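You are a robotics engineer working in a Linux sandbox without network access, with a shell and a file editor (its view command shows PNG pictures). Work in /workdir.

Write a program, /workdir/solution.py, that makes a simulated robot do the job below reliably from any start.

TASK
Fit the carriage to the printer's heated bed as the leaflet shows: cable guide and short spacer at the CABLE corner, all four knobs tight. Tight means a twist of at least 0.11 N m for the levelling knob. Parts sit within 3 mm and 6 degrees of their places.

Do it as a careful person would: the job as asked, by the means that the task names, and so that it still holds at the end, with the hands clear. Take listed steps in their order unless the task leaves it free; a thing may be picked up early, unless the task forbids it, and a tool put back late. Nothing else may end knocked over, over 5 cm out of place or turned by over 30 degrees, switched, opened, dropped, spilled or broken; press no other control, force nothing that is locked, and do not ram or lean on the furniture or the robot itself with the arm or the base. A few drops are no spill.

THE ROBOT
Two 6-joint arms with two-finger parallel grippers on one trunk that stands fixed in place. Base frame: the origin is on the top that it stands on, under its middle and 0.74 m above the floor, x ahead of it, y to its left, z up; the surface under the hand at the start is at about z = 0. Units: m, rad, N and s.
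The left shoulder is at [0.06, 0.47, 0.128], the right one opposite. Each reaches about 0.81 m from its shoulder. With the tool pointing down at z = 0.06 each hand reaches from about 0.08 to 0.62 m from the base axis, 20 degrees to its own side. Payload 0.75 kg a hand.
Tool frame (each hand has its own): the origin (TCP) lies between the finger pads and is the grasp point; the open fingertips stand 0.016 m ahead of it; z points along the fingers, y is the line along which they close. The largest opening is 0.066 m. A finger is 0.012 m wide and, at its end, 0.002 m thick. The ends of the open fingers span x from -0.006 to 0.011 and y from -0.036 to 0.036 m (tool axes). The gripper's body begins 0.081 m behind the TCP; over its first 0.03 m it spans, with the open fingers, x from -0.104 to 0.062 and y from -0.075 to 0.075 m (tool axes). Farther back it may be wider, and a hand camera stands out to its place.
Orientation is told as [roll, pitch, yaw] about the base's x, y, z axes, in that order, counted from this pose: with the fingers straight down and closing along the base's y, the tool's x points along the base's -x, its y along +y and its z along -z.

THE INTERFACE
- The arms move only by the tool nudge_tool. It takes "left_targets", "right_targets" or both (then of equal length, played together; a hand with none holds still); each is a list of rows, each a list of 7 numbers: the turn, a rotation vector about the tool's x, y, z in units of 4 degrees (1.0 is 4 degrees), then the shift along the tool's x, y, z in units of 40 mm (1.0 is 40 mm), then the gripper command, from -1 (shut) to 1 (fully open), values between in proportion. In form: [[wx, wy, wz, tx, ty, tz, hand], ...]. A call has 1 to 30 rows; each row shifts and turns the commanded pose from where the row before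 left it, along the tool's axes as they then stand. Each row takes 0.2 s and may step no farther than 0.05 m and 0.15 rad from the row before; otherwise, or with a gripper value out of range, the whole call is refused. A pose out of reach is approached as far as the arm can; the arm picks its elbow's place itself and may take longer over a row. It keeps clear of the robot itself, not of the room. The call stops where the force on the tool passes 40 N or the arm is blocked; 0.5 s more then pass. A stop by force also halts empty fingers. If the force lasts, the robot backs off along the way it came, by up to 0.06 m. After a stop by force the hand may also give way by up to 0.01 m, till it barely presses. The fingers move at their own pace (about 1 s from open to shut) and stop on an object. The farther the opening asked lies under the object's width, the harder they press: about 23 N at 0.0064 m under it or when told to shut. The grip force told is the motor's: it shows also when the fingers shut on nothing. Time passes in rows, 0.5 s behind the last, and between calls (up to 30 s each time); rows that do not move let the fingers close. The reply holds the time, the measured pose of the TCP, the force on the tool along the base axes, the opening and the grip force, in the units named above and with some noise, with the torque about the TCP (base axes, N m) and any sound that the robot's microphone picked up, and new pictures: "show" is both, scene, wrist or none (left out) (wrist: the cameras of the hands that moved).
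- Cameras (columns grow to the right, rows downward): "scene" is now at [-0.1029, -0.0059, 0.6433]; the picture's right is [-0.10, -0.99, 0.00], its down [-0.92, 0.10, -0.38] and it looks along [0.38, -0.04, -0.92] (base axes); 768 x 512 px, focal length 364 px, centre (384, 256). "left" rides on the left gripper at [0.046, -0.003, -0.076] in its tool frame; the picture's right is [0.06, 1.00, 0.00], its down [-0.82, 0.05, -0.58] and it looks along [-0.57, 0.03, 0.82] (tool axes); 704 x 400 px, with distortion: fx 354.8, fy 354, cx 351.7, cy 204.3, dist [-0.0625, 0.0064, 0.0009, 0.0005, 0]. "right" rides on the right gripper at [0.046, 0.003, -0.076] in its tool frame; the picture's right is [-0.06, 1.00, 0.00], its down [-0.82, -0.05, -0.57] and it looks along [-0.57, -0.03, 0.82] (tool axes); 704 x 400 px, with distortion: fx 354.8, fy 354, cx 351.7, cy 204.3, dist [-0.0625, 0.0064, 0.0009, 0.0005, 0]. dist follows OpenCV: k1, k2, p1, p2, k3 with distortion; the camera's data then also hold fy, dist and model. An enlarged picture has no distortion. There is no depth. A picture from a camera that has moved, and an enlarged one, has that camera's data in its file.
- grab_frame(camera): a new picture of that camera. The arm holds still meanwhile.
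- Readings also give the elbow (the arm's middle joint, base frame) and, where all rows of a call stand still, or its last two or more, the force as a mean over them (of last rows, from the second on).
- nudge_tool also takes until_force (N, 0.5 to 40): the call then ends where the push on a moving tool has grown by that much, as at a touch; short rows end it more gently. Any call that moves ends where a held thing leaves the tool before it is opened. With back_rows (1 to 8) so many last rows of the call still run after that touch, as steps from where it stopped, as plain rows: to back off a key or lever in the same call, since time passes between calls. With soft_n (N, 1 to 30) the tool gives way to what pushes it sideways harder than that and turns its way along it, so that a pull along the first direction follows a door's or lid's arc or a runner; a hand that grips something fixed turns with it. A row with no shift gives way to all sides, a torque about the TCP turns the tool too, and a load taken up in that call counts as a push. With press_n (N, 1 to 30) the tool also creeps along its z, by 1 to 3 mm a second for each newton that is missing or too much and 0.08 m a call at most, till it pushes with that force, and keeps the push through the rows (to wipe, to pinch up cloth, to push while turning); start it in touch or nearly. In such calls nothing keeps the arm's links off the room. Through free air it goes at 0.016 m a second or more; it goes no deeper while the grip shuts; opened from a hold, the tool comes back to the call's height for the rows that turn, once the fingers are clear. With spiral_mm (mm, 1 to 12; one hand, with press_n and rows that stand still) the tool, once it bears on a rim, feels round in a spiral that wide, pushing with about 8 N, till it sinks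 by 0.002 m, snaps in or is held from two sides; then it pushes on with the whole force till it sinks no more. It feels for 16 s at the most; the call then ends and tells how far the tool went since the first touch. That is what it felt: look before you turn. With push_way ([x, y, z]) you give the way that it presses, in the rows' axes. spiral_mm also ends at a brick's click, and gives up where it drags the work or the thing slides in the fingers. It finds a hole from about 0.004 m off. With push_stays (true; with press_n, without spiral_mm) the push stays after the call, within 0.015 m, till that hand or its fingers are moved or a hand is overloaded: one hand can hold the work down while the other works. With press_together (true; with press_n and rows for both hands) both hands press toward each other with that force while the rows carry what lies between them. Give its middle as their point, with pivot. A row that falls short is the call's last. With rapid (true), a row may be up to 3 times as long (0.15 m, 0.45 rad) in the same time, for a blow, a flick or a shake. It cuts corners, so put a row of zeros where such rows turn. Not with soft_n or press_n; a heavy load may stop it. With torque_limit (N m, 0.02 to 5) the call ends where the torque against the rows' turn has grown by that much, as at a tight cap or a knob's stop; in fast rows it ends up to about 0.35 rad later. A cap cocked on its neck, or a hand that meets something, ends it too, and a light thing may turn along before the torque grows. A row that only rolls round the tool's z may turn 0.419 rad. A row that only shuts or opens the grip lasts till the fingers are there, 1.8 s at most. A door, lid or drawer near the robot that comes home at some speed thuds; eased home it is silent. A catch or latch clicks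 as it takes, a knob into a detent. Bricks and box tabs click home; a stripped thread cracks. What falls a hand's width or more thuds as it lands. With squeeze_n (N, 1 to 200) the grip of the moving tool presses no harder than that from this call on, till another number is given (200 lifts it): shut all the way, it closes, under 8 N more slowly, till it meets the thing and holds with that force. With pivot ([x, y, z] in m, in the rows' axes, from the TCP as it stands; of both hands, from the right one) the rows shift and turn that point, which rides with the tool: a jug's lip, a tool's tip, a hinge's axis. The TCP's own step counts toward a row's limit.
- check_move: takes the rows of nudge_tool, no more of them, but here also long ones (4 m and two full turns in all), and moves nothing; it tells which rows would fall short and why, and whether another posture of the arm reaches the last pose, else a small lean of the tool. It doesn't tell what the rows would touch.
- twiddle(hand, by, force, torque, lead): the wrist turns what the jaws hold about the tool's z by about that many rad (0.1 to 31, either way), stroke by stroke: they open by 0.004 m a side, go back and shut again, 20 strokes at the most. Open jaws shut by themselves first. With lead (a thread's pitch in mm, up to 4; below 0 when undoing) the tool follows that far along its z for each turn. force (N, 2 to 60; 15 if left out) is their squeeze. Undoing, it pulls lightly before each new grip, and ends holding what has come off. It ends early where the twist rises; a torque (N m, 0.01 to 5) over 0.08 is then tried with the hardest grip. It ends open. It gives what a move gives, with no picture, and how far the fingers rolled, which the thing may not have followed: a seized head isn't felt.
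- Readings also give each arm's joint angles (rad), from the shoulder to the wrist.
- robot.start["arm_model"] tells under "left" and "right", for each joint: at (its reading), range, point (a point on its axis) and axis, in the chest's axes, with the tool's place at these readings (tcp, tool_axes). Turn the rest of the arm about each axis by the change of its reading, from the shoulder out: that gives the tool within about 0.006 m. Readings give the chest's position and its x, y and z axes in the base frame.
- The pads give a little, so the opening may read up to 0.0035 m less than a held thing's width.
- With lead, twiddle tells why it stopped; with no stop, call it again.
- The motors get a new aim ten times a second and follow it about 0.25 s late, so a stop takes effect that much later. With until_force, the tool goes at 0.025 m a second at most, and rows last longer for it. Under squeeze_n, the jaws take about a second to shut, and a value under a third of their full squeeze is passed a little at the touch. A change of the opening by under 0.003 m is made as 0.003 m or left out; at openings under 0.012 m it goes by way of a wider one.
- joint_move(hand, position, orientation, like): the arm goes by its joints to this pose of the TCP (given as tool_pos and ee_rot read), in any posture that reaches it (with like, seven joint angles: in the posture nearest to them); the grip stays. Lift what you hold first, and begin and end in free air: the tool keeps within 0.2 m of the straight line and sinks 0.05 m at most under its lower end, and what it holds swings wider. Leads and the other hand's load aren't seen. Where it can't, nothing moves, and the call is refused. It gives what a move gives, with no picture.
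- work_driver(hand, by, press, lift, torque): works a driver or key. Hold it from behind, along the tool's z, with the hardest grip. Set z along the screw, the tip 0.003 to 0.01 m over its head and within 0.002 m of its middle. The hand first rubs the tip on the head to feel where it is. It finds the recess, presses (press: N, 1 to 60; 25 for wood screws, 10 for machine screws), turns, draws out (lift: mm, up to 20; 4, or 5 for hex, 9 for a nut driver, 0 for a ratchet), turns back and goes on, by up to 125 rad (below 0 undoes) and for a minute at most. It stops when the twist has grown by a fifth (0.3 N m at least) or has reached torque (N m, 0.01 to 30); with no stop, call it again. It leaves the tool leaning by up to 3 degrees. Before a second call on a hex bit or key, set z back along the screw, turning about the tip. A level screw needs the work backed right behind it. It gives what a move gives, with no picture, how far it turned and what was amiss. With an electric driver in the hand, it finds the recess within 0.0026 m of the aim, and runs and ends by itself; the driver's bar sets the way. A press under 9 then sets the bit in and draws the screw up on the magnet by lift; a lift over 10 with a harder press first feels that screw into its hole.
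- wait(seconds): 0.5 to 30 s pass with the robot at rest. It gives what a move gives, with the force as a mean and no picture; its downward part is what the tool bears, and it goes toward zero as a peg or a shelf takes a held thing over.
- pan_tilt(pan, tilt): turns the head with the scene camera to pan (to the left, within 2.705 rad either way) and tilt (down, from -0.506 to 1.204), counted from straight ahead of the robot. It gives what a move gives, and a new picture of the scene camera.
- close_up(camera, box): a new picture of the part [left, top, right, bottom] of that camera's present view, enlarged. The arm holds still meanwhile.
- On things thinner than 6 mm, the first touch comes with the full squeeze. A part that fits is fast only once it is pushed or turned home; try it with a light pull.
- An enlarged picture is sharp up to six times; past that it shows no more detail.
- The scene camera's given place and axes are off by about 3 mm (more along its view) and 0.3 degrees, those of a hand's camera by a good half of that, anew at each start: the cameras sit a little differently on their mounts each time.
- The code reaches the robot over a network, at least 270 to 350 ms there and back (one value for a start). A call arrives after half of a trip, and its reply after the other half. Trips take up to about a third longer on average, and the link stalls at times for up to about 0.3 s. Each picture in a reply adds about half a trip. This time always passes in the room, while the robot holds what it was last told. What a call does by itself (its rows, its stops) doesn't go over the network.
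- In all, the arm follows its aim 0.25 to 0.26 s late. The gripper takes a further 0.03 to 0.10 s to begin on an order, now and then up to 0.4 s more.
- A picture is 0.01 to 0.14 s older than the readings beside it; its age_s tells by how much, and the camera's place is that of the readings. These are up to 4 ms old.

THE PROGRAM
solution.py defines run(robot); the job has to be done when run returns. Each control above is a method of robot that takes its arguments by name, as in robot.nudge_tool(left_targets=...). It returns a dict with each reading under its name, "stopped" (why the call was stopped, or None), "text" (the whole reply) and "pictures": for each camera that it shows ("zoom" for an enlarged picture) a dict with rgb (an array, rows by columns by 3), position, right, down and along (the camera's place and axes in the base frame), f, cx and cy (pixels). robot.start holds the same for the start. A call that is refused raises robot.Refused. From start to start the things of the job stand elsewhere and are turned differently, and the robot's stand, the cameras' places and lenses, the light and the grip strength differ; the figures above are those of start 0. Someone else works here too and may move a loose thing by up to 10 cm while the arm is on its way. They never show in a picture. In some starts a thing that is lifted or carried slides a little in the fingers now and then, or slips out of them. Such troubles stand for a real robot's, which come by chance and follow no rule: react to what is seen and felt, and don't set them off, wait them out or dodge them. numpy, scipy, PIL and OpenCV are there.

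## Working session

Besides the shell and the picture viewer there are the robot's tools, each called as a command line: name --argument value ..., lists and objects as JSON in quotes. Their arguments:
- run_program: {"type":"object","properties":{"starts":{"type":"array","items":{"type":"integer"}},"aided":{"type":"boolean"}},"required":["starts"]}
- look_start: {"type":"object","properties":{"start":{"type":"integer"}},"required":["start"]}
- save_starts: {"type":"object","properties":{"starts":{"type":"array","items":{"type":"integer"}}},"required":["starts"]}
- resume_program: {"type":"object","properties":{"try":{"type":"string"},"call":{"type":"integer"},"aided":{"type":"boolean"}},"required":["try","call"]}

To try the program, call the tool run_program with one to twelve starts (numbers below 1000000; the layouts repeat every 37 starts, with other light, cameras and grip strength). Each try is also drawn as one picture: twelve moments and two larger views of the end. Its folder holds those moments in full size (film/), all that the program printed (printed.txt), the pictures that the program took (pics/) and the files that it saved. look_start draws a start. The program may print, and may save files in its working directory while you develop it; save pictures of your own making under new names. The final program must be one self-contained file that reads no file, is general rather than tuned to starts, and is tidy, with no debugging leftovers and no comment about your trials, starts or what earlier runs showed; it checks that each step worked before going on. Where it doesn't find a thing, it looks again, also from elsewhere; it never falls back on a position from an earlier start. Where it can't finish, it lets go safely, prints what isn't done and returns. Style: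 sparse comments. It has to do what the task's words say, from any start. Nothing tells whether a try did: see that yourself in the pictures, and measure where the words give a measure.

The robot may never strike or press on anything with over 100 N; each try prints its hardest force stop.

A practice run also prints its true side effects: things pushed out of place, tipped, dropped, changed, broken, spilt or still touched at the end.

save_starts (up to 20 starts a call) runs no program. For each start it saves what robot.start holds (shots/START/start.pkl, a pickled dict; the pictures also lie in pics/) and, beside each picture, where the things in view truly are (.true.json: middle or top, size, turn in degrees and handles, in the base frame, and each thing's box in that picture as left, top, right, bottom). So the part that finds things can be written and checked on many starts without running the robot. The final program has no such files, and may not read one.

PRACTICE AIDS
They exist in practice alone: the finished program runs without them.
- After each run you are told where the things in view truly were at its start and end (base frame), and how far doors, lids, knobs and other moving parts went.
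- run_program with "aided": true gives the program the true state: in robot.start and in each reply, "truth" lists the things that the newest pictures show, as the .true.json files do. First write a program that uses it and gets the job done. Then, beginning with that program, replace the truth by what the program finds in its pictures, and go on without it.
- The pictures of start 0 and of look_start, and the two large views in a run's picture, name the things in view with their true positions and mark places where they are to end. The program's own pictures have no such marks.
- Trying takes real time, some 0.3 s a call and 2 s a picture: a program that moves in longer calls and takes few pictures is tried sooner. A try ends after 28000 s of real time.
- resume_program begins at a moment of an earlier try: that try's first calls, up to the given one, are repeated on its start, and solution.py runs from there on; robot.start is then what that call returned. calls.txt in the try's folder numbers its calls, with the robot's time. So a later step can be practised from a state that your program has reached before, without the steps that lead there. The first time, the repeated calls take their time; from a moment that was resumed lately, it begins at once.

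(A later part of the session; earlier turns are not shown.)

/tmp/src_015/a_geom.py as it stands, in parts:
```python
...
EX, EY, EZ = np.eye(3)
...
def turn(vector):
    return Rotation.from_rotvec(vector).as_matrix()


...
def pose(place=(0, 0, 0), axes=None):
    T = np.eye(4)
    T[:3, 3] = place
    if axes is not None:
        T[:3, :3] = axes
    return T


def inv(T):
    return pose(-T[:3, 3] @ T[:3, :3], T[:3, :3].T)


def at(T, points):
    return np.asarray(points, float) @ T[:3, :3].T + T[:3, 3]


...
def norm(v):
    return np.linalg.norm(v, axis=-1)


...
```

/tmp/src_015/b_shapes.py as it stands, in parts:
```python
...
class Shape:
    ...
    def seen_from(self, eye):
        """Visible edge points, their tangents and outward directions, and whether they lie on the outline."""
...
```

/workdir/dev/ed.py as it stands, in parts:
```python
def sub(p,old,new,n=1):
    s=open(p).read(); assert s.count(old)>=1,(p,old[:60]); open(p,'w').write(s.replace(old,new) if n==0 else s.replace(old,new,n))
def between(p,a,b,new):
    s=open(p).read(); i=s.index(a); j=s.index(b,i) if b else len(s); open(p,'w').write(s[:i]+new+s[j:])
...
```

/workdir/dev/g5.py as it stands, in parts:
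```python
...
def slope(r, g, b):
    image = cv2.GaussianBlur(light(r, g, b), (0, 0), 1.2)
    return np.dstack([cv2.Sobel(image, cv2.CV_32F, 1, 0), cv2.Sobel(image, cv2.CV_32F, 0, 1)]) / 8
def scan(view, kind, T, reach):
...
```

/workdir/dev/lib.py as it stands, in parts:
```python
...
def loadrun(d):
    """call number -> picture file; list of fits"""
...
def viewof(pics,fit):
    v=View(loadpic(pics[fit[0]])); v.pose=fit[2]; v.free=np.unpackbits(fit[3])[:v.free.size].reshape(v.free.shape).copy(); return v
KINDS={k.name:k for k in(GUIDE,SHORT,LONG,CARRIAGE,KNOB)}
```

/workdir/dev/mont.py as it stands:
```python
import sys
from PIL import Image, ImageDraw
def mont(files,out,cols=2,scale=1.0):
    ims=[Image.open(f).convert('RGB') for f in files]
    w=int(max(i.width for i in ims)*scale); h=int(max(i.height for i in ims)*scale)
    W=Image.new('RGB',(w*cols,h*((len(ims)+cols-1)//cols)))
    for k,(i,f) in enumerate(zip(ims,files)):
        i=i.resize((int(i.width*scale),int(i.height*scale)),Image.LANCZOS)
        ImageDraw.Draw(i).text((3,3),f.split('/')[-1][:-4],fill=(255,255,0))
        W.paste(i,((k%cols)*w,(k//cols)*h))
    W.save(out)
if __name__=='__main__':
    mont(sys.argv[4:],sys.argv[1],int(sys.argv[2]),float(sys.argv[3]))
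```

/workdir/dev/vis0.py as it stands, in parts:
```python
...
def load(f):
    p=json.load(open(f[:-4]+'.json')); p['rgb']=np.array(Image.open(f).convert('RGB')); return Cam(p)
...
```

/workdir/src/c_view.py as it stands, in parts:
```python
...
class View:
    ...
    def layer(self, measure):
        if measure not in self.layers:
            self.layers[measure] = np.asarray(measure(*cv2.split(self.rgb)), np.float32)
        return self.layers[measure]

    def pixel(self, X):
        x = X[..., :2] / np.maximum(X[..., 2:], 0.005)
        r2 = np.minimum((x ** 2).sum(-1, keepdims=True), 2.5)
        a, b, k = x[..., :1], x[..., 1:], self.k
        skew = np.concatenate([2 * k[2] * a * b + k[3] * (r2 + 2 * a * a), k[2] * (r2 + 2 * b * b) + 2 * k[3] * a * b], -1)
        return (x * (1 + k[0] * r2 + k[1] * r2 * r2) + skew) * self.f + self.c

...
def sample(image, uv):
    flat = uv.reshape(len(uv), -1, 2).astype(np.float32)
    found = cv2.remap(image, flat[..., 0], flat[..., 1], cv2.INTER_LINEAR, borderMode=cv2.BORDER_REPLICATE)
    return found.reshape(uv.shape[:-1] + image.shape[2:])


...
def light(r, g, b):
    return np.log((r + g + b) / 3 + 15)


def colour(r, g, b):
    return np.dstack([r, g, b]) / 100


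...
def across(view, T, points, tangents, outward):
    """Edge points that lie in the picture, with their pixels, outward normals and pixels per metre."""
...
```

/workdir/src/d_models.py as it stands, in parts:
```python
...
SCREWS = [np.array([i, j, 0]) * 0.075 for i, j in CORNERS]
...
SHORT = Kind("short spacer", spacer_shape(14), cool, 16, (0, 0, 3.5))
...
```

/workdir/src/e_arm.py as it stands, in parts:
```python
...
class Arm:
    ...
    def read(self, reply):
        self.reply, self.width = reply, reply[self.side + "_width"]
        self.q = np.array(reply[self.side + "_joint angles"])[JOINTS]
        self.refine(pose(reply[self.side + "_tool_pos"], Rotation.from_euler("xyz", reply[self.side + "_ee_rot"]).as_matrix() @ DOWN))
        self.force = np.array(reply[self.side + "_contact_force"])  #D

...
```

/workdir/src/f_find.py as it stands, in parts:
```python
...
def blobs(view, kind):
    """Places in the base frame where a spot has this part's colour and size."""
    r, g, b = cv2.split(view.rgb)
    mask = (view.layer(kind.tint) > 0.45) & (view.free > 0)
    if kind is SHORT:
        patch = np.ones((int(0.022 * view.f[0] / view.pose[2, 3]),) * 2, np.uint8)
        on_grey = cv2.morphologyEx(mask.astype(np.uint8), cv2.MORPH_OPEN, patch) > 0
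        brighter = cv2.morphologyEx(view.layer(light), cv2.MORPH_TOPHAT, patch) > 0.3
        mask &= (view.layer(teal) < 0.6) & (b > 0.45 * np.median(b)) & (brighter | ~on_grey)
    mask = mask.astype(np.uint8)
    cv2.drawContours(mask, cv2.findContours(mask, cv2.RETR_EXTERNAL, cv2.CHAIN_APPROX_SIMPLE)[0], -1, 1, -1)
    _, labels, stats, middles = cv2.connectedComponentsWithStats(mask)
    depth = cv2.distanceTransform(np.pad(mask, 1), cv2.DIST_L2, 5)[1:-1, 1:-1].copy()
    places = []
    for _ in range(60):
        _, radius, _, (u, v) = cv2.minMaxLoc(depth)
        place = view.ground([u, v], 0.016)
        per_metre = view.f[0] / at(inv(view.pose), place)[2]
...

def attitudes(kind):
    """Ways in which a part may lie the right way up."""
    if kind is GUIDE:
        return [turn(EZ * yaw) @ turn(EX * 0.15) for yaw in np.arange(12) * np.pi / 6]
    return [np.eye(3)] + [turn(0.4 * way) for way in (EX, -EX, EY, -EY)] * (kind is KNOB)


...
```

```bash
cd /workdir && cat src/z_dev.py dev/trial.py dev/build.py dev/ed.py dev/lg.sh dev/lib.py dev/ck.py dev/g5.py; ls dev runs shots ckpt | head -150
```

```text
import os, pickle, time, io, traceback, hashlib
np.set_printoptions(precision=2, suppress=True, linewidth=250)
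START = int(os.path.basename(os.getcwd()).split("start")[1].split("_")[0]) if "start" in os.path.basename(os.getcwd()) else -1
DEV = dict(t=0, calls=0, last=None, shots=0)


def note(text, level=0):
    if level == 0:
        print(f"[{DEV['t']:.0f}] {text}")
    with open("log.txt", "a") as f:
        f.write(f"[{DEV['calls']} {DEV['t']:.0f}] {text}\n")


def note_reply(arm):
    r = arm.reply
    odd = [l for l in r['text'].splitlines() if not l.startswith(('time_s', 'left_', 'right_', 'chest', 'head pan', 'left joints allow', 'right joints allow', 'stops so far'))]
    if odd and hasattr(arm, "aim"):
        note("   TEXT " + " | ".join(odd)[:400], 1)
    if hasattr(arm, "aim"):
        with open("moves.txt", "a") as f:
            f.write(f"{DEV['calls']} {r['time_s']} {arm.side} p {arm.tool()[:3, 3] * 1e3} q {arm.q} lead {(arm.aim - arm.q) * 1e3} F {r[arm.side + '_contact_force']} M {r[arm.side + '_moment']} w {arm.width} {r['stopped'] or ''}\n")


def note_view(view, tag, bed=None, part=None):
    im = (255 * (view.rgb / 255) ** .75).astype(np.uint8)
    im[view.free == 0] = im[view.free == 0] * 0.85 + np.array([0, 30, 0])

    def dots(P, T, c):
        X = at(T, P)
        for u in view.pixel(X[(X[:, 2] > 0.02) & (norm(X[:, :2]) < 1.45 * X[:, 2])]):
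            cv2.circle(im, tuple(np.round(np.clip(u, -1e4, 1e4) * 8).astype(int)), 9, c, -1, cv2.LINE_AA, 3)
    if bed is not None:
        dots(RIM[0], bed, (255, 255, 0)); dots(RING[0], bed, (255, 0, 255))
        dots(np.array([s + EZ * z for s in SCREWS for z in np.arange(4, 39, 4.25) * MM]), bed, (255, 0, 0))
    if part is not None:
        p, t, o, ol = part[0].face.seen_from(inv(part[1])[:3, 3])
        dots(p[ol], part[1], (255, 255, 0)); dots(p[~ol], part[1], (255, 0, 255))
    os.makedirs("ov", exist_ok=True)
    cv2.imwrite(f"ov/{DEV['calls']:04d}_{tag}.jpg", im[..., ::-1], [cv2.IMWRITE_JPEG_QUALITY, 88])
    with open("fits.pkl", "ab") as f:
        pickle.dump((DEV['calls'], tag, view.pose, np.packbits(view.free), bed, part and (part[0].name, part[1])), f)


class Spy:
    def __init__(self, robot):
        self.real, self.start, self.Refused = robot, robot.start, robot.Refused

    def __getattr__(self, name):
        def call(**kw):
            r = getattr(self.real, name)(**kw)
            DEV['calls'] += 1
            if 'time_s' in r:
                DEV['t'] = r['time_s']
            DEV['last'] = r
            return r
        return call


def key_of(r):
    return hashlib.md5(repr((START, round(r['time_s']), np.round(r['left_joint angles'], 1).tolist(), np.round(r['right_joint angles'], 1).tolist())).encode()).hexdigest()[:10]


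def save_state(job, tag):
    job.robot.wait(seconds=0.5)
    names = {id(v): k for k, v in globals().items() if isinstance(v, (Kind, Shape, type)) and getattr(v, '__module__', None) == __name__}

    class P(pickle.Pickler):
        def persistent_id(self, o):
            return 'robot' if o is job.robot else names.get(id(o))
    for v in [job.scene] + [a.lens for a in job.arms]:
        v.layers = {}
    os.makedirs('/workdir/ckpt', exist_ok=True)
    with open(f"/workdir/ckpt/{START}_{DEV['t']:.1f}.pkl", 'wb') as f:
        P(f).dump((job, DEV['calls']))
    note(f"ckpt {tag} call {DEV['calls']}", 1)


def load_state(robot):
    import glob
    t = robot.start['time_s']
    f = min(glob.glob(f"/workdir/ckpt/{START}_*.pkl"), key=lambda f: abs(float(f.split('_')[-1][:-4]) - t))

    class U(pickle.Unpickler):
        def persistent_load(self, k):
            return robot if k == 'robot' else globals()[k]
    job, DEV['calls'] = U(open(f, 'rb')).load()
    DEV['t'] = t
    note(f"resumed {f} at {t}")
    return job


exec(open('/workdir/dev/trial.py').read())
def truth_of(T):
    truth = DEV['last'].get('truth') or []
    truth = truth['things'] if isinstance(truth, dict) else truth
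    return [(t['name'][:4], t['centre'], t.get('yaw')) for t in truth if 'heated' in t['name'] or 'knob' in t['name'] and norm(np.array(t['centre'][:2]) - T[:2, 3]) < 0.02]


def run(robot):
    robot = Spy(robot)
    t0 = time.time()
    try:
        job = load_state(robot) if robot.start['time_s'] > 0 else Job(robot)
        job.work()
        job.withdraw()
        note(f"undone {job.undone()}")
    except Exception:
        note(traceback.format_exc(), 1); note(' | '.join(traceback.format_exc().splitlines()[-4:])[-200:])
    note(f"real {time.time() - t0:.0f}")
import glob,sys,re
final='final' in sys.argv
fs=sorted(glob.glob('/workdir/src/[a-y]_*.py'))+([] if final else ['/workdir/src/z_dev.py'])
s='\n'.join(open(f).read() for f in fs)
if final:
    s=''.join(l for l in s.splitlines(True) if not l.rstrip().endswith('#D'))
else:
    s=s.replace("exec(open('/workdir/dev/trial.py').read())",open('/workdir/dev/trial.py').read())
s=re.sub(r'\n{4,}','\n\n\n',s)
compile(s,'solution.py','exec')
open('/workdir/solution.py','w').write(s); print(len(s.splitlines()),'lines')
def sub(p,old,new,n=1):
    s=open(p).read(); assert s.count(old)>=1,(p,old[:60]); open(p,'w').write(s.replace(old,new) if n==0 else s.replace(old,new,n))
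def between(p,a,b,new):
    s=open(p).read(); i=s.index(a); j=s.index(b,i) if b else len(s); open(p,'w').write(s[:i]+new+s[j:])
A,B,C,D,Ef,F,G=('/workdir/src/'+n for n in('a_geom.py','b_shapes.py','c_view.py','d_models.py','e_arm.py','f_find.py','g_job.py'))
TR='/workdir/dev/trial.py'
#!/bin/bash
# lg.sh run from_time to_time [pattern to drop]
awk -v a=$2 -v b=$3 '{t=$2; gsub(/\]/,"",t); if (t+0>=a && t+0<=b) print}' /workdir/runs/$1/log.txt | grep -v "TEXT\|detour\|${4:-settle\|ckpt}" | tr -s ' ' | cut -c1-${5:-170}
import os
os.environ['OPENBLAS_NUM_THREADS']='1'
import sys,pickle,glob,json,time
exec(''.join(open(f).read() for f in sorted(glob.glob('/workdir/src/[a-y]_*.py'))))
from PIL import Image
np.set_printoptions(precision=3,suppress=True,linewidth=200)
def toolof(r,s): return pose(r[s+'_tool_pos'],Rotation.from_euler('xyz',r[s+'_ee_rot']).as_matrix()@DOWN)
def loadpic(f):
    p=json.load(open(f[:-4]+'.json')); p['rgb']=np.array(Image.open(f).convert('RGB')); return p
def dots(im,uv,c,r=9):
    for u in uv: cv2.circle(im,tuple(np.round(np.clip(u,-1e4,1e4)*8).astype(int)),r,c,-1,cv2.LINE_AA,3)
def overlay(view,T,shape,size=420):
    p,t,o,ol=shape.seen_from(inv(T)[:3,3]); uv=view.pixel(at(T,p))
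    c=(uv.min(0)+uv.max(0))/2; h=np.ptp(uv,axis=0).max()*1.2; k=size/h
    M=np.array([[k,0,size/2-c[0]*k],[0,k,size/2-c[1]*k]])
    im=cv2.warpAffine((255*(view.rgb/255)**.75).astype(np.uint8),M,(size,size),flags=cv2.INTER_CUBIC)
    uv=uv@M[:,:2].T+M[:,2]; dots(im,uv[ol],(255,255,0)); dots(im,uv[~ol],(255,0,255))
    return im
def sheet(tiles,cols,f='/tmp/m1.png'):
    h=max(t.shape[0] for t in tiles); w=max(t.shape[1] for t in tiles)
    W=np.zeros((h*((len(tiles)+cols-1)//cols),w*cols,3),np.uint8)
    for k,t in enumerate(tiles): W[k//cols*h:k//cols*h+t.shape[0],k%cols*w:k%cols*w+t.shape[1]]=t
    Image.fromarray(W).save(f)

def note(*a,**k): pass
def note_reply(*a,**k): pass
def note_view(*a,**k): pass

def loadrun(d):
    """call number -> picture file; list of fits"""
    d='/workdir/runs/'+d
    calls=[l.split() for l in open(d+'/calls.txt')]
    nums=[int(c[0]) for c in calls if c[-1] in('close_up','grab_frame','pan_tilt')]
    fs=sorted((f for f in glob.glob(d+'/pics/*.png') if not os.path.basename(f).startswith('000_')),key=lambda f:int(os.path.basename(f).split('_')[0]))
    pics=dict(zip(nums[::-1],fs[::-1])); fits=[]
    with open(d+'/fits.pkl','rb') as f:
        while True:
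            try: fits.append(pickle.load(f))
            except EOFError: break
    return pics,fits
def viewof(pics,fit):
    v=View(loadpic(pics[fit[0]])); v.pose=fit[2]; v.free=np.unpackbits(fit[3])[:v.free.size].reshape(v.free.shape).copy(); return v
KINDS={k.name:k for k in(GUIDE,SHORT,LONG,CARRIAGE,KNOB)}
exec(open('/workdir/dev/lib.py').read())
class FakeRobot: pass
def loadck(f):
    class U(pickle.Unpickler):
        def persistent_load(self,k): return FakeRobot() if k=='robot' else globals()[k]
    return U(open(f,'rb')).load()[0]
exec(open('/workdir/dev/lib.py').read())
import re
def slope(r, g, b):
    image = cv2.GaussianBlur(light(r, g, b), (0, 0), 1.2)
    return np.dstack([cv2.Sobel(image, cv2.CV_32F, 1, 0), cv2.Sobel(image, cv2.CV_32F, 0, 1)]) / 8
def scan(view, kind, T, reach):
    local = inv(view.pose) @ T
    points, _, normal, _ = across(view, local, *kind.face.seen_from(inv(local)[:3, 3])[:3])
    if len(points) < 40: return 0, T
    steps = np.arange(-reach, reach, 0.0007)
    shifts = np.stack(np.meshgrid(steps, steps, [0]), -1).reshape(-1, 1, 3)
    uv = view.pixel(at(inv(view.pose), at(T, points) + shifts))
    found = sample(view.layer(slope), uv)
    score = (sample(view.free, uv) * ((found * normal).sum(-1) ** 2 - 0.5 * norm(found) ** 2) / (norm(found) ** 2 + EPS ** 2)).mean(1) * 2
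    return score.max(), pose(shifts[score.argmax(), 0]) @ T
def bedof(run,call):
    for l in open(f'/workdir/runs/{run}/log.txt'):
        m=re.match(r'\[(\d+) \d+\] bed \[(.*?)\]',l)
        if m and int(m[1])==call:
            x=np.array(m[2].split(),float); return pose([x[0],x[1],0],turn(EZ*x[5]))
if __name__=='__main__':
  for EPS in (0.004,0.01):
    print('EPS',EPS)
    for run,call in [('016_start14',130),('016_start14',9),('016_start10',100),('016_start19',None),('016_start1',None),('016_start5',None),('016_start18',None),('016_start4',None),('016_start9',301)]:
        pics,fits=loadrun(run)
        if call is None or bedof(run,call) is None: call=[int(m[1]) for l in open(f'/workdir/runs/{run}/log.txt') if (m:=re.match(r'\[(\d+) \d+\] bed \[',l))][0]
        v=View(loadpic(pics[call])); B=bedof(run,call); t0=time.time()
        r=sorted((scan(v,SHORT,pose(at(B,[x,y,BED_TOP])),0.036) for x in(-.065,0,.065) for y in(-.065,0,.065)),key=lambda s:-s[0])
        print(run,call,[(round(float(s),2),np.round(at(inv(B),T[:3,3])[:2]*1e3).tolist(),round(float(identify(v,SHORT,[T],0.002)[1]),2)) for s,T in r[:3]],round(time.time()-t0,1))
    pics,fits=loadrun('016_start14')
    for f in fits:
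        if f[0] in(125,183,189):
            v=viewof(pics,f); c=v.ground(v.size/2,0.012); s,T=scan(v,SHORT,pose([c[0],c[1],0.004]),0.025); print(f[0],round(s,2),T[:3,3],identify(v,SHORT,[T],0.003)[1])
ckpt:
10_138.5.pkl
10_31.8.pkl
10_55.8.pkl
14_1025.5.pkl
14_1099.4.pkl
14_1277.7.pkl
14_1341.1.pkl
14_1518.8.pkl
14_1589.2.pkl
14_1763.9.pkl
14_191.2.pkl
14_31.4.pkl
14_434.9.pkl
14_501.9.pkl
14_55.1.pkl
14_567.6.pkl
14_677.6.pkl
14_746.1.pkl
14_865.0.pkl
18_1017.0.pkl
18_1211.1.pkl
18_1268.8.pkl
18_1496.9.pkl
18_154.6.pkl
18_1632.0.pkl
18_1794.1.pkl
18_223.6.pkl
18_31.8.pkl
18_325.3.pkl
18_460.8.pkl
18_523.7.pkl
18_54.9.pkl
18_614.4.pkl
18_670.9.pkl
18_908.5.pkl
19_126.0.pkl
19_30.4.pkl
19_55.5.pkl
1_1050.7.pkl
1_1104.3.pkl
1_123.8.pkl
1_1324.1.pkl
1_1429.1.pkl
1_1611.1.pkl
1_186.4.pkl
1_29.5.pkl
1_314.1.pkl
1_391.4.pkl
1_448.0.pkl
1_525.2.pkl
1_53.7.pkl
1_627.5.pkl
1_799.9.pkl
1_850.3.pkl
4_154.5.pkl
4_314.5.pkl
4_32.3.pkl
4_461.5.pkl
4_56.0.pkl
4_576.9.pkl
4_636.9.pkl
4_710.0.pkl
4_842.3.pkl
5_1013.2.pkl
5_1211.3.pkl
5_1272.7.pkl
5_145.6.pkl
5_1494.5.pkl
5_1597.1.pkl
5_1772.2.pkl
5_213.1.pkl
5_33.4.pkl
5_373.7.pkl
5_446.1.pkl
5_505.8.pkl
5_57.9.pkl
5_578.8.pkl
5_643.4.pkl
5_964.5.pkl
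9_128.5.pkl
9_206.0.pkl
9_32.9.pkl
9_321.3.pkl
9_483.5.pkl
9_543.9.pkl
9_57.7.pkl

dev:
b1.py
b2.py
b3.py
b4.py
b5.py
b6.py
base.py
bedfit0.py
bedset.py
build.py
c1.py
ck.py
d2.py
d3.py
d4.py
dims.py
e1.py
e2.py
e3.py
e4.py
ed.py
f1.py
f10.py
f11.py
f2.py
f3.py
f4.py
f5.py
f6.py
f7.py
f8.py
f9.py
g1.py
g2.py
g3.py
g4.py
g5.py
k1.py
kin0.py
lg.sh
lib.py
m1.py
m2.py
mont.py
r1.py
s1.py
slips.py
t1.py
t2.py
t3.py
tg.py
tq.py
trial.py
trial_knob.py
trial_tight.py
vis0.py

runs:
006_start0
006_start1
006_start11
```

```bash
cd /workdir && ls runs | tr '\n' ' '; ls shots | tr '\n' ' '; ls runs/016_start10; for s in 4 9 10 14 19; do echo == $s; grep -h "TROUBLE" runs/016_start$s/log.txt | cut -c1-120; done; df -h /workdir | tail -1
```

```text
006_start0 006_start1 006_start11 006_start2 006_start7 006_start8 008_start0 012_start0 012_start2 012_start3 012_start4 012_start5 012_start6 012_start7 012_start8 015_start1 015_start10 015_start4 015_start5 015_start7 015_start9 016_start1 016_start10 016_start14 016_start18 016_start19 016_start4 016_start5 016_start9 0 1 10 11 12 13 14 15 16 17 18 19 2 3 4 5 6 7 8 9 calls.txt
film
film.png
fits.pkl
log.txt
moves.txt
ov
pics
printed.txt
solution.py
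== 4
[407 758] TROUBLE the bed is not where it was
[450 847] TROUBLE the left arm does not reach there
[455 851] TROUBLE the left arm does not reach there
[460 856] TROUBLE the left arm does not reach there
[465 862] TROUBLE the left arm does not reach there
[470 868] TROUBLE the left arm does not reach there
[475 873] TROUBLE the left arm does not reach there
[480 879] TROUBLE the left arm does not reach there
== 9
[62 137] TROUBLE the short spacer is not where it was seen
[296 558] TROUBLE the carriage is not where it was seen
[306 578] TROUBLE the carriage is not where it was seen
[316 599] TROUBLE the carriage is not where it was seen
[326 619] TROUBLE the carriage is not where it was seen
[336 640] TROUBLE the carriage is not where it was seen
[346 661] TROUBLE the carriage is not where it was seen
[356 681] TROUBLE the carriage is not where it was seen
== 10
[26 59] TROUBLE the cable guide is not where it was seen
[95 185] TROUBLE the short spacer does not sit in its place
[115 219] TROUBLE the short spacer is not in the fingers
[146 274] TROUBLE the short spacer is not where it was seen
[160 298] TROUBLE the short spacer is not where it was seen
[203 390] TROUBLE the short spacer is not where it was seen
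[216 413] TROUBLE the short spacer is not where it was seen
[253 494] TROUBLE no short spacer is seen
== 14
[125 256] TROUBLE the short spacer is not where it was seen
[162 336] TROUBLE no short spacer is seen
[525 1035] TROUBLE the knob is not where it was seen
[672 1341] TROUBLE the right arm does not reach there
== 19
[91 180] TROUBLE the short spacer does not sit in its place
[99 200] TROUBLE the short spacer is not where it was seen
[130 257] TROUBLE the short spacer is not where it was seen
[152 296] TROUBLE the short spacer is not where it was seen
[201 414] TROUBLE the left arm is blocked on its way
[241 510] TROUBLE it found no way there; nothing moved^^^^^^^^^^^^^^^^^^^^^^^^^^^^^^^^^^^^^^^^^^^^^^^^^^^^^
[241 510] TROUBLE it found no way there; nothing moved^^^^^^^^^^^^^^^^^^^^^^^^^^^^^^^^^^^^^^^^^^^^^^^^^^^^^
/dev/vda        252G  4.8G   77G   6% /
```

View /workdir/start0/pics/000_scene.png

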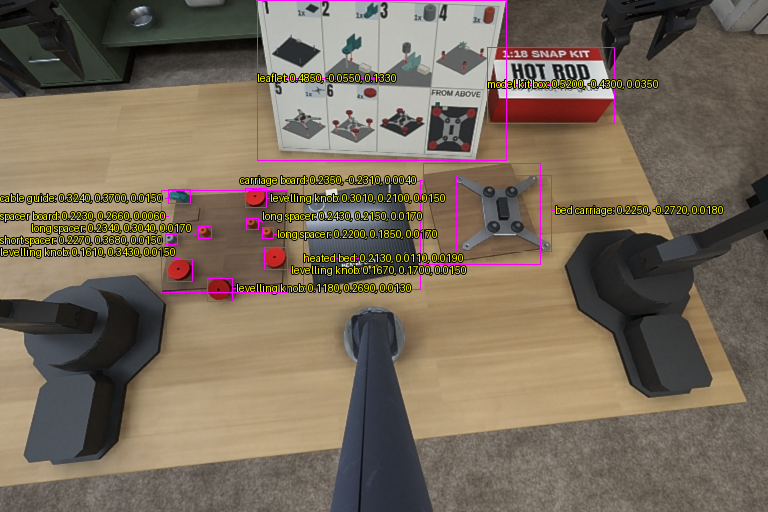

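```bash
cd /workdir && dev/lg.sh 016_start14 191 435 'settle\|ckpt\|slide\|knob at\|long spacer at\|guide at' 140 | head -70; echo; dev/lg.sh 016_start4 710 850 'settle\|ckpt\|slide\|knob at\|long spacer at\|guide at' 150 | head -50
```

```text
[99 200] spot short spacer 1.01 [314.08 242.2 6.07] tilt 0.5 moved [ 7.25 2.02 -2.93]
[99 200] short spacer by left cost 3.17 lean 0.00 direct False
[105 212] spot short spacer 0.83 [313.32 242.17 5.75] tilt 0.4 moved [-0.88 -0.04 -0.06]
[105 212] pick miss [ 0.95 -0.16 16.45]
[109 218] gripped 0.0133 held [ 2.52 0. 15.09] tilt 0.4
[111 220] sight held 0.85 moved [ 0.59 0.11 -0.3 ] [-0.01 -0.34 0. ] width 0.0131
[111 220] rest 0.77 of 11 [ 0. -0.08 0. ]
[113 226] sight held 0.88 moved [-0.35 0.03 0.95] [0.06 0.21 0. ] width 0.0131
[114 226] sight bed 1 1 [0.86 0.85 0.85 0. 0. ] moved [ 0.73 10.21 -2.36] [ 0.47 0.2 -0.56]
[125 256] TROUBLE the short spacer is not where it was seen
[130 265] bed [ 0.32 -0.09 -0.01 0. 0. 2.96] [0.57 0.96 0.99 0. 0. ]
[134 269] short spacer at [-0.01 0.42 0.02] 0.34
[134 269] short spacer at [0.23 0.01 0.02] 0.58
[136 269] short spacer at [ 0.15 -0.48 0.02] 0.44
[136 269] short spacer at [ 0.38 -0.37 0.02] 0.35
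[137 269] short spacer at [0.45 0.69 0.02] 0.60
[147 290] short spacer at [0.08 0.55 0.02] 0.55
[150 301] short spacer at [0.09 0.37 0.02] 0.28
[150 301] short spacer at [0.07 0.37 0.02] 0.25
[150 301] short spacer at [ 0.23 -0.1 0.02] 0.29
[150 301] short spacer at [0.1 0.37 0.02] 0.34
[150 301] short spacer at [-0.02 -0.08 0.02] 0.51
[150 301] short spacer at [-0.22 0.27 0.02] 0.54
[153 311] short spacer at [ 0.39 -0.37 0.02] 0.41
[157 320] short spacer at [0.32 0.01 0.02] 0.55
[159 325] short spacer at [ 0.07 -0.55 0.02] 0.48
[162 336] short spacer at [ 0.14 -0.4 0.02] 0.44
[162 336] TROUBLE no short spacer is seen
[167 346] bed [ 0.32 -0.09 -0.01 0. 0. 2.96] [0.51 0.96 0.99 0. 0. ]
[171 349] short spacer at [0.09 0.54 0.02] 0.35
[171 349] short spacer at [-0.01 0.42 0.02] 0.28
[171 349] short spacer at [0.23 0.01 0.02] 0.58
[173 349] short spacer at [ 0.15 -0.48 0.02] 0.43
[173 349] short spacer at [ 0.38 -0.37 0.02] 0.41
[180 362] short spacer at [ 0.34 -0.01 0.02] 0.87
[180 362] short spacer at [ 0.32 -0.15 0.02] 0.42
[180 362] short spacer at [ 0.35 -0.14 0.02] 0.64
[180 362] short spacer at [ 0.22 -0.14 0.02] 0.54
[183 372] spot short spacer 0.80 [341.13 -2.56 5.26] tilt 0.0 moved [ 1.19 3.74 -3.74]
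[183 372] short spacer by right cost 0.23 lean 0.00 direct True
[189 384] spot short spacer 0.84 [341.3 -2.82 5.18] tilt 0.2 moved [ 0.15 -0.29 -0.01]
[189 384] pick miss [ 0.67 0.2 15.28]
[193 390] gripped 0.0129 held [ 3.1 0. 15.55] tilt 0.2
[195 392] sight held 0.74 moved [-0.34 -0.28 1.27] [-0.05 -0.08 -0. ] width 0.0129
[198 401] sight held 0.74 moved [-0.06 -0.05 0.46] [ 0.03 0.22 -0. ] width 0.0129
[199 401] sight bed 1 1 [0.72 0.89 0. 0.44 0. ] moved [-5.89 -7.65 1.12] [0.09 0.09 0.8 ]
[205 415] sight held 0.75 moved [ 0.21 0.16 -0.55] [-0.2 -0.08 -0. ] width 0.0129
[206 415] sight bed 0 1 [0.78 0.88 0.72 0.77 0. ] moved [-0.55 0.7 0.01] [ 0.52 0.53 -0.16]
[206 415] line up 0 miss [-0.83 -0.68 0.65] [-0.51 0.08 -0.05]
[208 419] sight held 0.73 moved [-0.13 -0.05 0.15] [ 0.05 -0.24 0. ] width 0.0129
[209 419] sight bed 0 1 [0.74 0.85 0.7 0.75 0. ] moved [ 0.07 -0.08 -0.18] [ 0.23 0.01 -0.06]
[209 419] line up 1 miss [-0.12 0.73 -0.16] [-0.01 0.11 0.03]
[213 426] entry short spacer short 0.5 at [ 0.91 0.34 0.49 0.19 2.05 -5.42]
[217 432] sight bed 1 1 [0.83 0.88 0.75 0.73 0. ] moved [ 0.04 -0.31 -0.77] [-0.6 -0.21 0.12]
[218 432] placed short spacer 0.76 off [ 0.61 -0.17 1.01] [-0.42 0.07 -0.06]

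[384 716] short spacer at [0.1 0.47 0.02] 0.28
[384 716] short spacer at [ 0.41 -0.03 0.02] 0.59
[386 721] spot knob 1.01 [393.06 119.35 9.89] tilt 0.3 moved [ 2.65 -3.79 0.89]
[386 721] knob by left cost 0.01 lean 0.00 direct True
[395 741] spot knob 0.86 [393.4 118.91 9.38] tilt 0.2 moved [ 0.23 -0.42 -0.36]
[395 741] pick miss [ 0.12 -0.75 17.46]
[399 748] gripped 0.0378 held [-3.04 0. 13.74] tilt 0.2
[401 750] sight held 0.81 moved [0.15 0.01 0.43] [-0.09 -0.01 -0. ] width 0.0378
[403 755] sight held 0.81 moved [-0.1 0.01 0.03] [-0.04 -0.09 -0. ] width 0.0378
[404 755] sight bed 1 1 [0.86 0. 0.71 0. 0.78] moved [ 5.94 -2.14 0.44] [ 0.35 0.04 -0.48]
[406 758] sight held 0.78 moved [ 0.07 0.02 -0.04] [-0.03 0.09 -0. ] width 0.0378
[407 758] sight bed 1 1 [0.18 0.62 0.81 0. 0.72] moved [ 0.89 0.22 -1.05] [-0.02 -0.35 0.13]
[407 758] TROUBLE the bed is not where it was
[412 768] bed [ 0.32 -0.08 -0. -0. -0. -1.56] [0.97 0.85 0.98 0. 0.75]
[413 768] short spacer at [0.1 0.47 0.02] 0.31
[413 768] short spacer at [ 0.41 -0.03 0.02] 0.61
[413 768] rest 0.82 of 12 [-0.07 0. 0. ]
[424 802] spot knob 1.02 [324.59 1.69 6.22] tilt 0.2 moved [1.34 3.25 1.03]
[424 802] knob by right cost 0.10 lean 0.00 direct True
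[429 812] spot knob 0.85 [324.5 1.92 5.04] tilt 0.3 moved [-0.08 0.1 -0.97]
[429 812] pick miss [-0.11 0.21 17.95]
[432 818] gripped 0.0384 held [-1.5 0. 14.77] tilt 0.3
[434 820] sight held 0.86 moved [-0.13 0.08 0.36] [-0.31 -0.09 -0. ] width 0.0384
[436 822] sight held 0.84 moved [ 0.05 0.01 -0.04] [ 0.03 0.16 -0. ] width 0.0384
[437 822] sight bed 1 1 [0.85 0.82 0.96 0. 0.92] moved [-2.33 4.63 -0.32] [ 0.32 -0.53 0.34]
[441 831] sight held 0.83 moved [-0.14 0.04 0.06] [-0.14 -0.16 0. ] width 0.0384
[441 831] line up 0 miss [-0. -0.05 1.17] [ 0.38 -0.16 0.15]
[443 835] entry knob short 0.6 at [ 0.38 -0.2 0.59 3.56 2.72 -0.23]
[447 840] sight bed 1 1 [0.85 0.63 0.84 0. 0.81] moved [-1.68 0.92 -0.64] [0.22 0.12 0.1 ]
[448 840] placed knob 0.86 off [ 0.61 -1.07 1.61] [0.01 0.87 0.12]
[449 842] tighten left stroke 2.4 -2.3
[450 847] TROUBLE the left arm does not reach there
```

```bash
cd /workdir && ls shots/4 shots/4/pics; cat > /tmp/a.py <<'E'
exec(open('/workdir/dev/lib.py').read())
for s in range(20):
    t=json.load(open(glob.glob(f'/workdir/shots/{s}/pics/*scene*.true.json')[0])); t=t['things'] if isinstance(t,dict) else t
    if s==0: print(t[0])
    d={x['name']:x for x in t}
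    b=d['heated bed']; B=pose([*b['centre'][:2],0],turn(EZ*np.radians(b['yaw'])))
    P=at(B,SCREWS); D=np.minimum(norm(P[:,:2]-[.06,.47]),norm(P[:,:2]-[.06,-.47]))
    print(s,np.round(b['centre'][:2],3),round(b['yaw']),np.round(D.max(),3),[(k[:4],np.round(d[k]['centre'][:2],2).tolist(),round(d[k]['yaw'])) for k in('spacer board','carriage board','leaflet') if k in d])
E
python3 /tmp/a.py; grep -c STOPPED runs/016_start*/log.txt; grep -h STOPPED runs/016_start{1,5,14,18}/log.txt | grep -v -i "twist\|torque" | cut -c1-200 | head
```

```text
shots/4:
pics
start.pkl

shots/4/pics:
000_left.json
000_left.png
000_left.true.json
000_right.json
000_right.png
000_right.true.json
000_scene.json
000_scene.png
000_scene.true.json
{'name': 'heated bed', 'centre': [0.213, 0.011, 0.019], 'size': [0.2, 0.2, 0.038], 'yaw': -85.0, 'tilt': 0, 'foot_top_z': [0.0, 0.038], 'box': [303, 181, 420, 289]}
0 [0.213 0.011] -85 0.475 [('spac', [0.22, 0.27], -92), ('carr', [0.24, -0.23], -87), ('leaf', [0.48, -0.06], -99)]
1 [0.305 0.029] -85 0.54 [('spac', [0.28, 0.29], -90), ('carr', [0.28, -0.23], -85)]
2 [ 0.244 -0.032] -91 0.501 [('spac', [0.23, 0.22], -90), ('carr', [0.23, -0.27], -103), ('leaf', [0.5, -0.07], -96)]
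3 [0.243 0.022] -93 0.485 [('spac', [0.23, 0.28], -95), ('carr', [0.21, -0.27], -86), ('leaf', [0.48, -0.06], -91)]
4 [ 0.325 -0.08 ] -90 0.576 [('spac', [0.33, 0.16], -90), ('carr', [0.34, -0.37], -100), ('leaf', [0.61, -0.1], -90)]
5 [0.29  0.057] -84 0.556 [('spac', [0.28, 0.32], -90), ('carr', [0.25, -0.19], -107), ('leaf', [0.53, 0.02], -89)]
6 [ 0.284 -0.047] -92 0.537 [('spac', [0.27, 0.22], -89), ('carr', [0.26, -0.3], -98), ('leaf', [0.57, 0.0], -92)]
7 [ 0.277 -0.035] -89 0.518 [('spac', [0.28, 0.22], -90), ('carr', [0.28, -0.3], -85), ('leaf', [0.56, 0.02], -90)]
8 [0.231 0.005] -93 0.467 [('spac', [0.23, 0.26], -90), ('carr', [0.23, -0.25], -107), ('leaf', [0.5, -0.03], -85)]
9 [ 0.308 -0.026] -88 0.527 [('spac', [0.28, 0.22], -90), ('carr', [0.26, -0.31], -79), ('leaf', [0.56, 0.03], -86)]
10 [ 0.309 -0.084] 1 0.564 [('spac', [0.33, 0.16], -90), ('carr', [0.34, -0.33], -103), ('leaf', [0.61, -0.09], -94)]
11 [ 0.274 -0.044] -90 0.526 [('spac', [0.29, 0.21], -100), ('carr', [0.27, -0.28], -88), ('leaf', [0.55, 0.08], -86)]
12 [0.222 0.016] -84 0.485 [('spac', [0.23, 0.26], -90), ('carr', [0.22, -0.21], -91), ('leaf', [0.48, -0.07], -91)]
13 [0.226 0.023] -90 0.482 [('spac', [0.23, 0.26], -90), ('carr', [0.22, -0.21], -94), ('leaf', [0.48, 0.01], -96)]
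14 [ 0.324 -0.086] 169 0.566 [('spac', [0.33, 0.17], -90), ('carr', [0.32, -0.35], -93), ('leaf', [0.58, -0.14], -87)]
15 [0.216 0.001] -87 0.464 [('spac', [0.23, 0.26], -90), ('carr', [0.21, -0.24], -79), ('leaf', [0.49, 0.07], -82)]
16 [ 0.275 -0.03 ] -90 0.515 [('spac', [0.28, 0.22], -90), ('carr', [0.28, -0.26], -90), ('leaf', [0.5, -0.1], -91)]
17 [ 0.22  -0.023] -85 0.471 [('spac', [0.23, 0.22], -90), ('carr', [0.22, -0.27], -82), ('leaf', [0.51, -0.11], -91)]
18 [0.349 0.011] -92 0.542 [('spac', [0.33, 0.26], -90), ('carr', [0.31, -0.24], -96), ('leaf', [0.58, -0.05], -91)]
19 [0.218 0.005] -1 0.461 [('spac', [0.23, 0.26], -86), ('carr', [0.22, -0.26], -62), ('leaf', [0.49, 0.12], -87)]
runs/016_start1/log.txt:5
runs/016_start10/log.txt:6
runs/016_start14/log.txt:4
runs/016_start18/log.txt:5
runs/016_start19/log.txt:4
runs/016_start4/log.txt:0
runs/016_start5/log.txt:8
runs/016_start9/log.txt:0
```

```bash
cd /workdir && cp -r src /tmp/src_016 && cat > /tmp/e.py <<'E'
exec(open('/workdir/dev/ed.py').read())
# ---- likeness / scan
sub(C,'''def colour(r, g, b):''','''def slope(r, g, b):
    image = cv2.GaussianBlur(light(r, g, b), (0, 0), 1.2)
    return np.dstack([cv2.Sobel(image, cv2.CV_32F, 1, 0), cv2.Sobel(image, cv2.CV_32F, 0, 1)]) / 8


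def colour(r, g, b):''')
s=open(C).read()
open(C,'w').write(s.rstrip()+'''


def likeness(view, kind, T, shifts):
    """How much the picture's edges run like those of the part at T, for each of these shifts."""
    points, _, normal, _ = across(view, T, *kind.face.seen_from(inv(T)[:3, 3])[:3])
    if len(points) < 40:
        return np.zeros(len(shifts))
    uv = view.pixel(at(T, points) + shifts[:, None])
    found = sample(view.layer(slope), uv)
    strength = norm(found) ** 2
    return (sample(view.free, uv) * (2 * (found * normal).sum(-1) ** 2 - strength) / (strength + 0.007 ** 2)).mean(1)
''')
between(F,'''    if kind is SHORT:
        patch''','''    mask = mask.astype''','''    if kind is SHORT:
        mask &= (view.layer(teal) < 0.6) & (b > 0.45 * np.median(b))
''')
sub(F,'''def attitudes(kind):''','''def scan(view, kind, T, reach):
    """The pose within reach of T, on its level, where the edges look most like the part's, and how much so."""
    steps = np.arange(-reach, reach, 0.0007)
    shifts = np.stack(np.meshgrid(steps, steps, [0]), -1).reshape(-1, 3)
    scores = likeness(view, kind, inv(view.pose) @ T, shifts @ view.pose[:3, :3])
    return pose(shifts[scores.argmax()]) @ T, scores.max()


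def attitudes(kind):''')
E
python3 /tmp/e.py; cat > /tmp/a.py <<'E'
exec(open('/workdir/dev/lib.py').read())
import collections
R=collections.defaultdict(list)
for run in sorted(os.listdir('/workdir/runs')):
    if not run.startswith('016'): continue
    pics,fits=loadrun(run); n=collections.Counter()
    for f in fits:
        if f[1] in('spot','placed') and f[5]:
            n[f[5][0],f[1]]+=1
            if f[5][0]!='short spacer' and n[f[5][0],f[1]]>3: continue
            v=viewof(pics,f); k=KINDS[f[5][0]]
            R[f[5][0],f[1]].append((round(float(likeness(v,k,f[5][1],np.zeros((1,3)))[0]),2),run[9:],f[0]))
for k,v in sorted(R.items()):
    v.sort(); print(k,len(v),v[:9],'median',v[len(v)//2][0])
E
python3 /tmp/a.py
```

```text
('cable guide', 'placed') 8 [(0.69, '19', 58), (0.69, '9', 58), (0.7, '10', 65), (0.71, '5', 65), (0.72, '1', 60), (0.73, '18', 69), (0.74, '4', 78), (0.75, '14', 95)] median 0.72
('cable guide', 'spot') 17 [(0.6, '18', 27), (0.64, '5', 32), (0.65, '1', 27), (0.65, '10', 41), (0.69, '4', 28), (0.7, '1', 31), (0.73, '19', 27), (0.73, '19', 31), (0.73, '9', 27)] median 0.73
('carriage', 'placed') 5 [(0.87, '4', 380), (0.88, '1', 283), (0.88, '18', 321), (0.89, '14', 390), (0.89, '5', 295)] median 0.88
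('carriage', 'spot') 10 [(0.85, '1', 244), (0.85, '14', 359), (0.88, '5', 263), (0.89, '18', 276), (0.9, '14', 364), (0.9, '5', 268), (0.91, '1', 250), (0.91, '18', 280), (0.91, '4', 351)] median 0.9
('knob', 'placed') 13 [(0.66, '5', 437), (0.69, '18', 530), (0.71, '1', 412), (0.72, '14', 521), (0.72, '14', 562), (0.72, '18', 352), (0.72, '5', 407), (0.78, '1', 340), (0.79, '18', 475)] median 0.72
('knob', 'spot') 15 [(0.67, '5', 302), (0.67, '5', 307), (0.67, '5', 333), (0.72, '1', 313), (0.73, '4', 395), (0.74, '14', 396), (0.79, '18', 327), (0.79, '4', 386), (0.8, '14', 423)] median 0.79
('long spacer', 'placed') 18 [(0.61, '14', 256), (0.71, '5', 221), (0.72, '4', 243), (0.72, '9', 254), (0.73, '18', 270), (0.73, '5', 257), (0.74, '1', 204), (0.75, '1', 238), (0.76, '18', 232)] median 0.77
('long spacer', 'spot') 18 [(0.71, '9', 108), (0.75, '5', 108), (0.76, '1', 101), (0.76, '14', 260), (0.78, '1', 97), (0.78, '4', 174), (0.78, '9', 104), (0.79, '18', 133), (0.79, '5', 103)] median 0.8
('short spacer', 'placed') 8 [(0.69, '19', 91), (0.71, '9', 101), (0.73, '10', 95), (0.73, '4', 165), (0.74, '1', 94), (0.75, '5', 100), (0.77, '18', 106), (0.78, '14', 218)] median 0.74
('short spacer', 'spot') 29 [(0.21, '10', 133), (0.53, '10', 196), (0.59, '10', 107), (0.6, '10', 129), (0.61, '10', 111), (0.62, '19', 128), (0.65, '19', 126), (0.72, '19', 122), (0.75, '10', 73)] median 0.8
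```

```bash
cd /workdir && python3 dev/mont.py /tmp/m1.png 4 0.5 runs/016_start10/ov/{0107,0111,0129,0133,0196}_spot.jpg runs/016_start19/ov/{0122,0126,0128}_spot.jpg; ls runs/016_start10/ov runs/016_start19/ov | tr '\n' ' '
```

```text
runs/016_start10/ov: 0010_cal.jpg 0012_cal.jpg 0014_cal.jpg 0019_cal.jpg 0021_cal.jpg 0023_cal.jpg 0026_lost0.08.jpg 0036_spot.jpg 0041_spot.jpg 0046_held.jpg 0048_held.jpg 0049_bed.jpg 0054_held.jpg 0055_bed.jpg 0064_bed.jpg 0065_placed.jpg 0068_spot.jpg 0073_spot.jpg 0079_held.jpg 0081_held.jpg 0082_bed.jpg 0085_held.jpg 0086_bed.jpg 0094_bed.jpg 0095_placed.jpg 0107_spot.jpg 0111_spot.jpg 0129_spot.jpg 0133_spot.jpg 0146_lost0.54.jpg 0160_lost0.07.jpg 0196_spot.jpg 0203_lost0.46.jpg 0216_lost0.42.jpg  runs/016_start19/ov: 0010_cal.jpg 0012_cal.jpg 0014_cal.jpg 0019_cal.jpg 0021_cal.jpg 0023_cal.jpg 0027_spot.jpg 0031_spot.jpg 0037_held.jpg 0040_held.jpg 0041_bed.jpg 0047_held.jpg 0048_bed.jpg 0057_bed.jpg 0058_placed.jpg 0061_spot.jpg 0065_spot.jpg 0071_held.jpg 0073_held.jpg 0074_bed.jpg 0080_held.jpg 0081_bed.jpg 0090_bed.jpg 0091_placed.jpg 0099_lost0.48.jpg 0122_spot.jpg 0126_spot.jpg 0128_spot.jpg 0130_lost0.62.jpg 0152_lost0.47.jpg 
```

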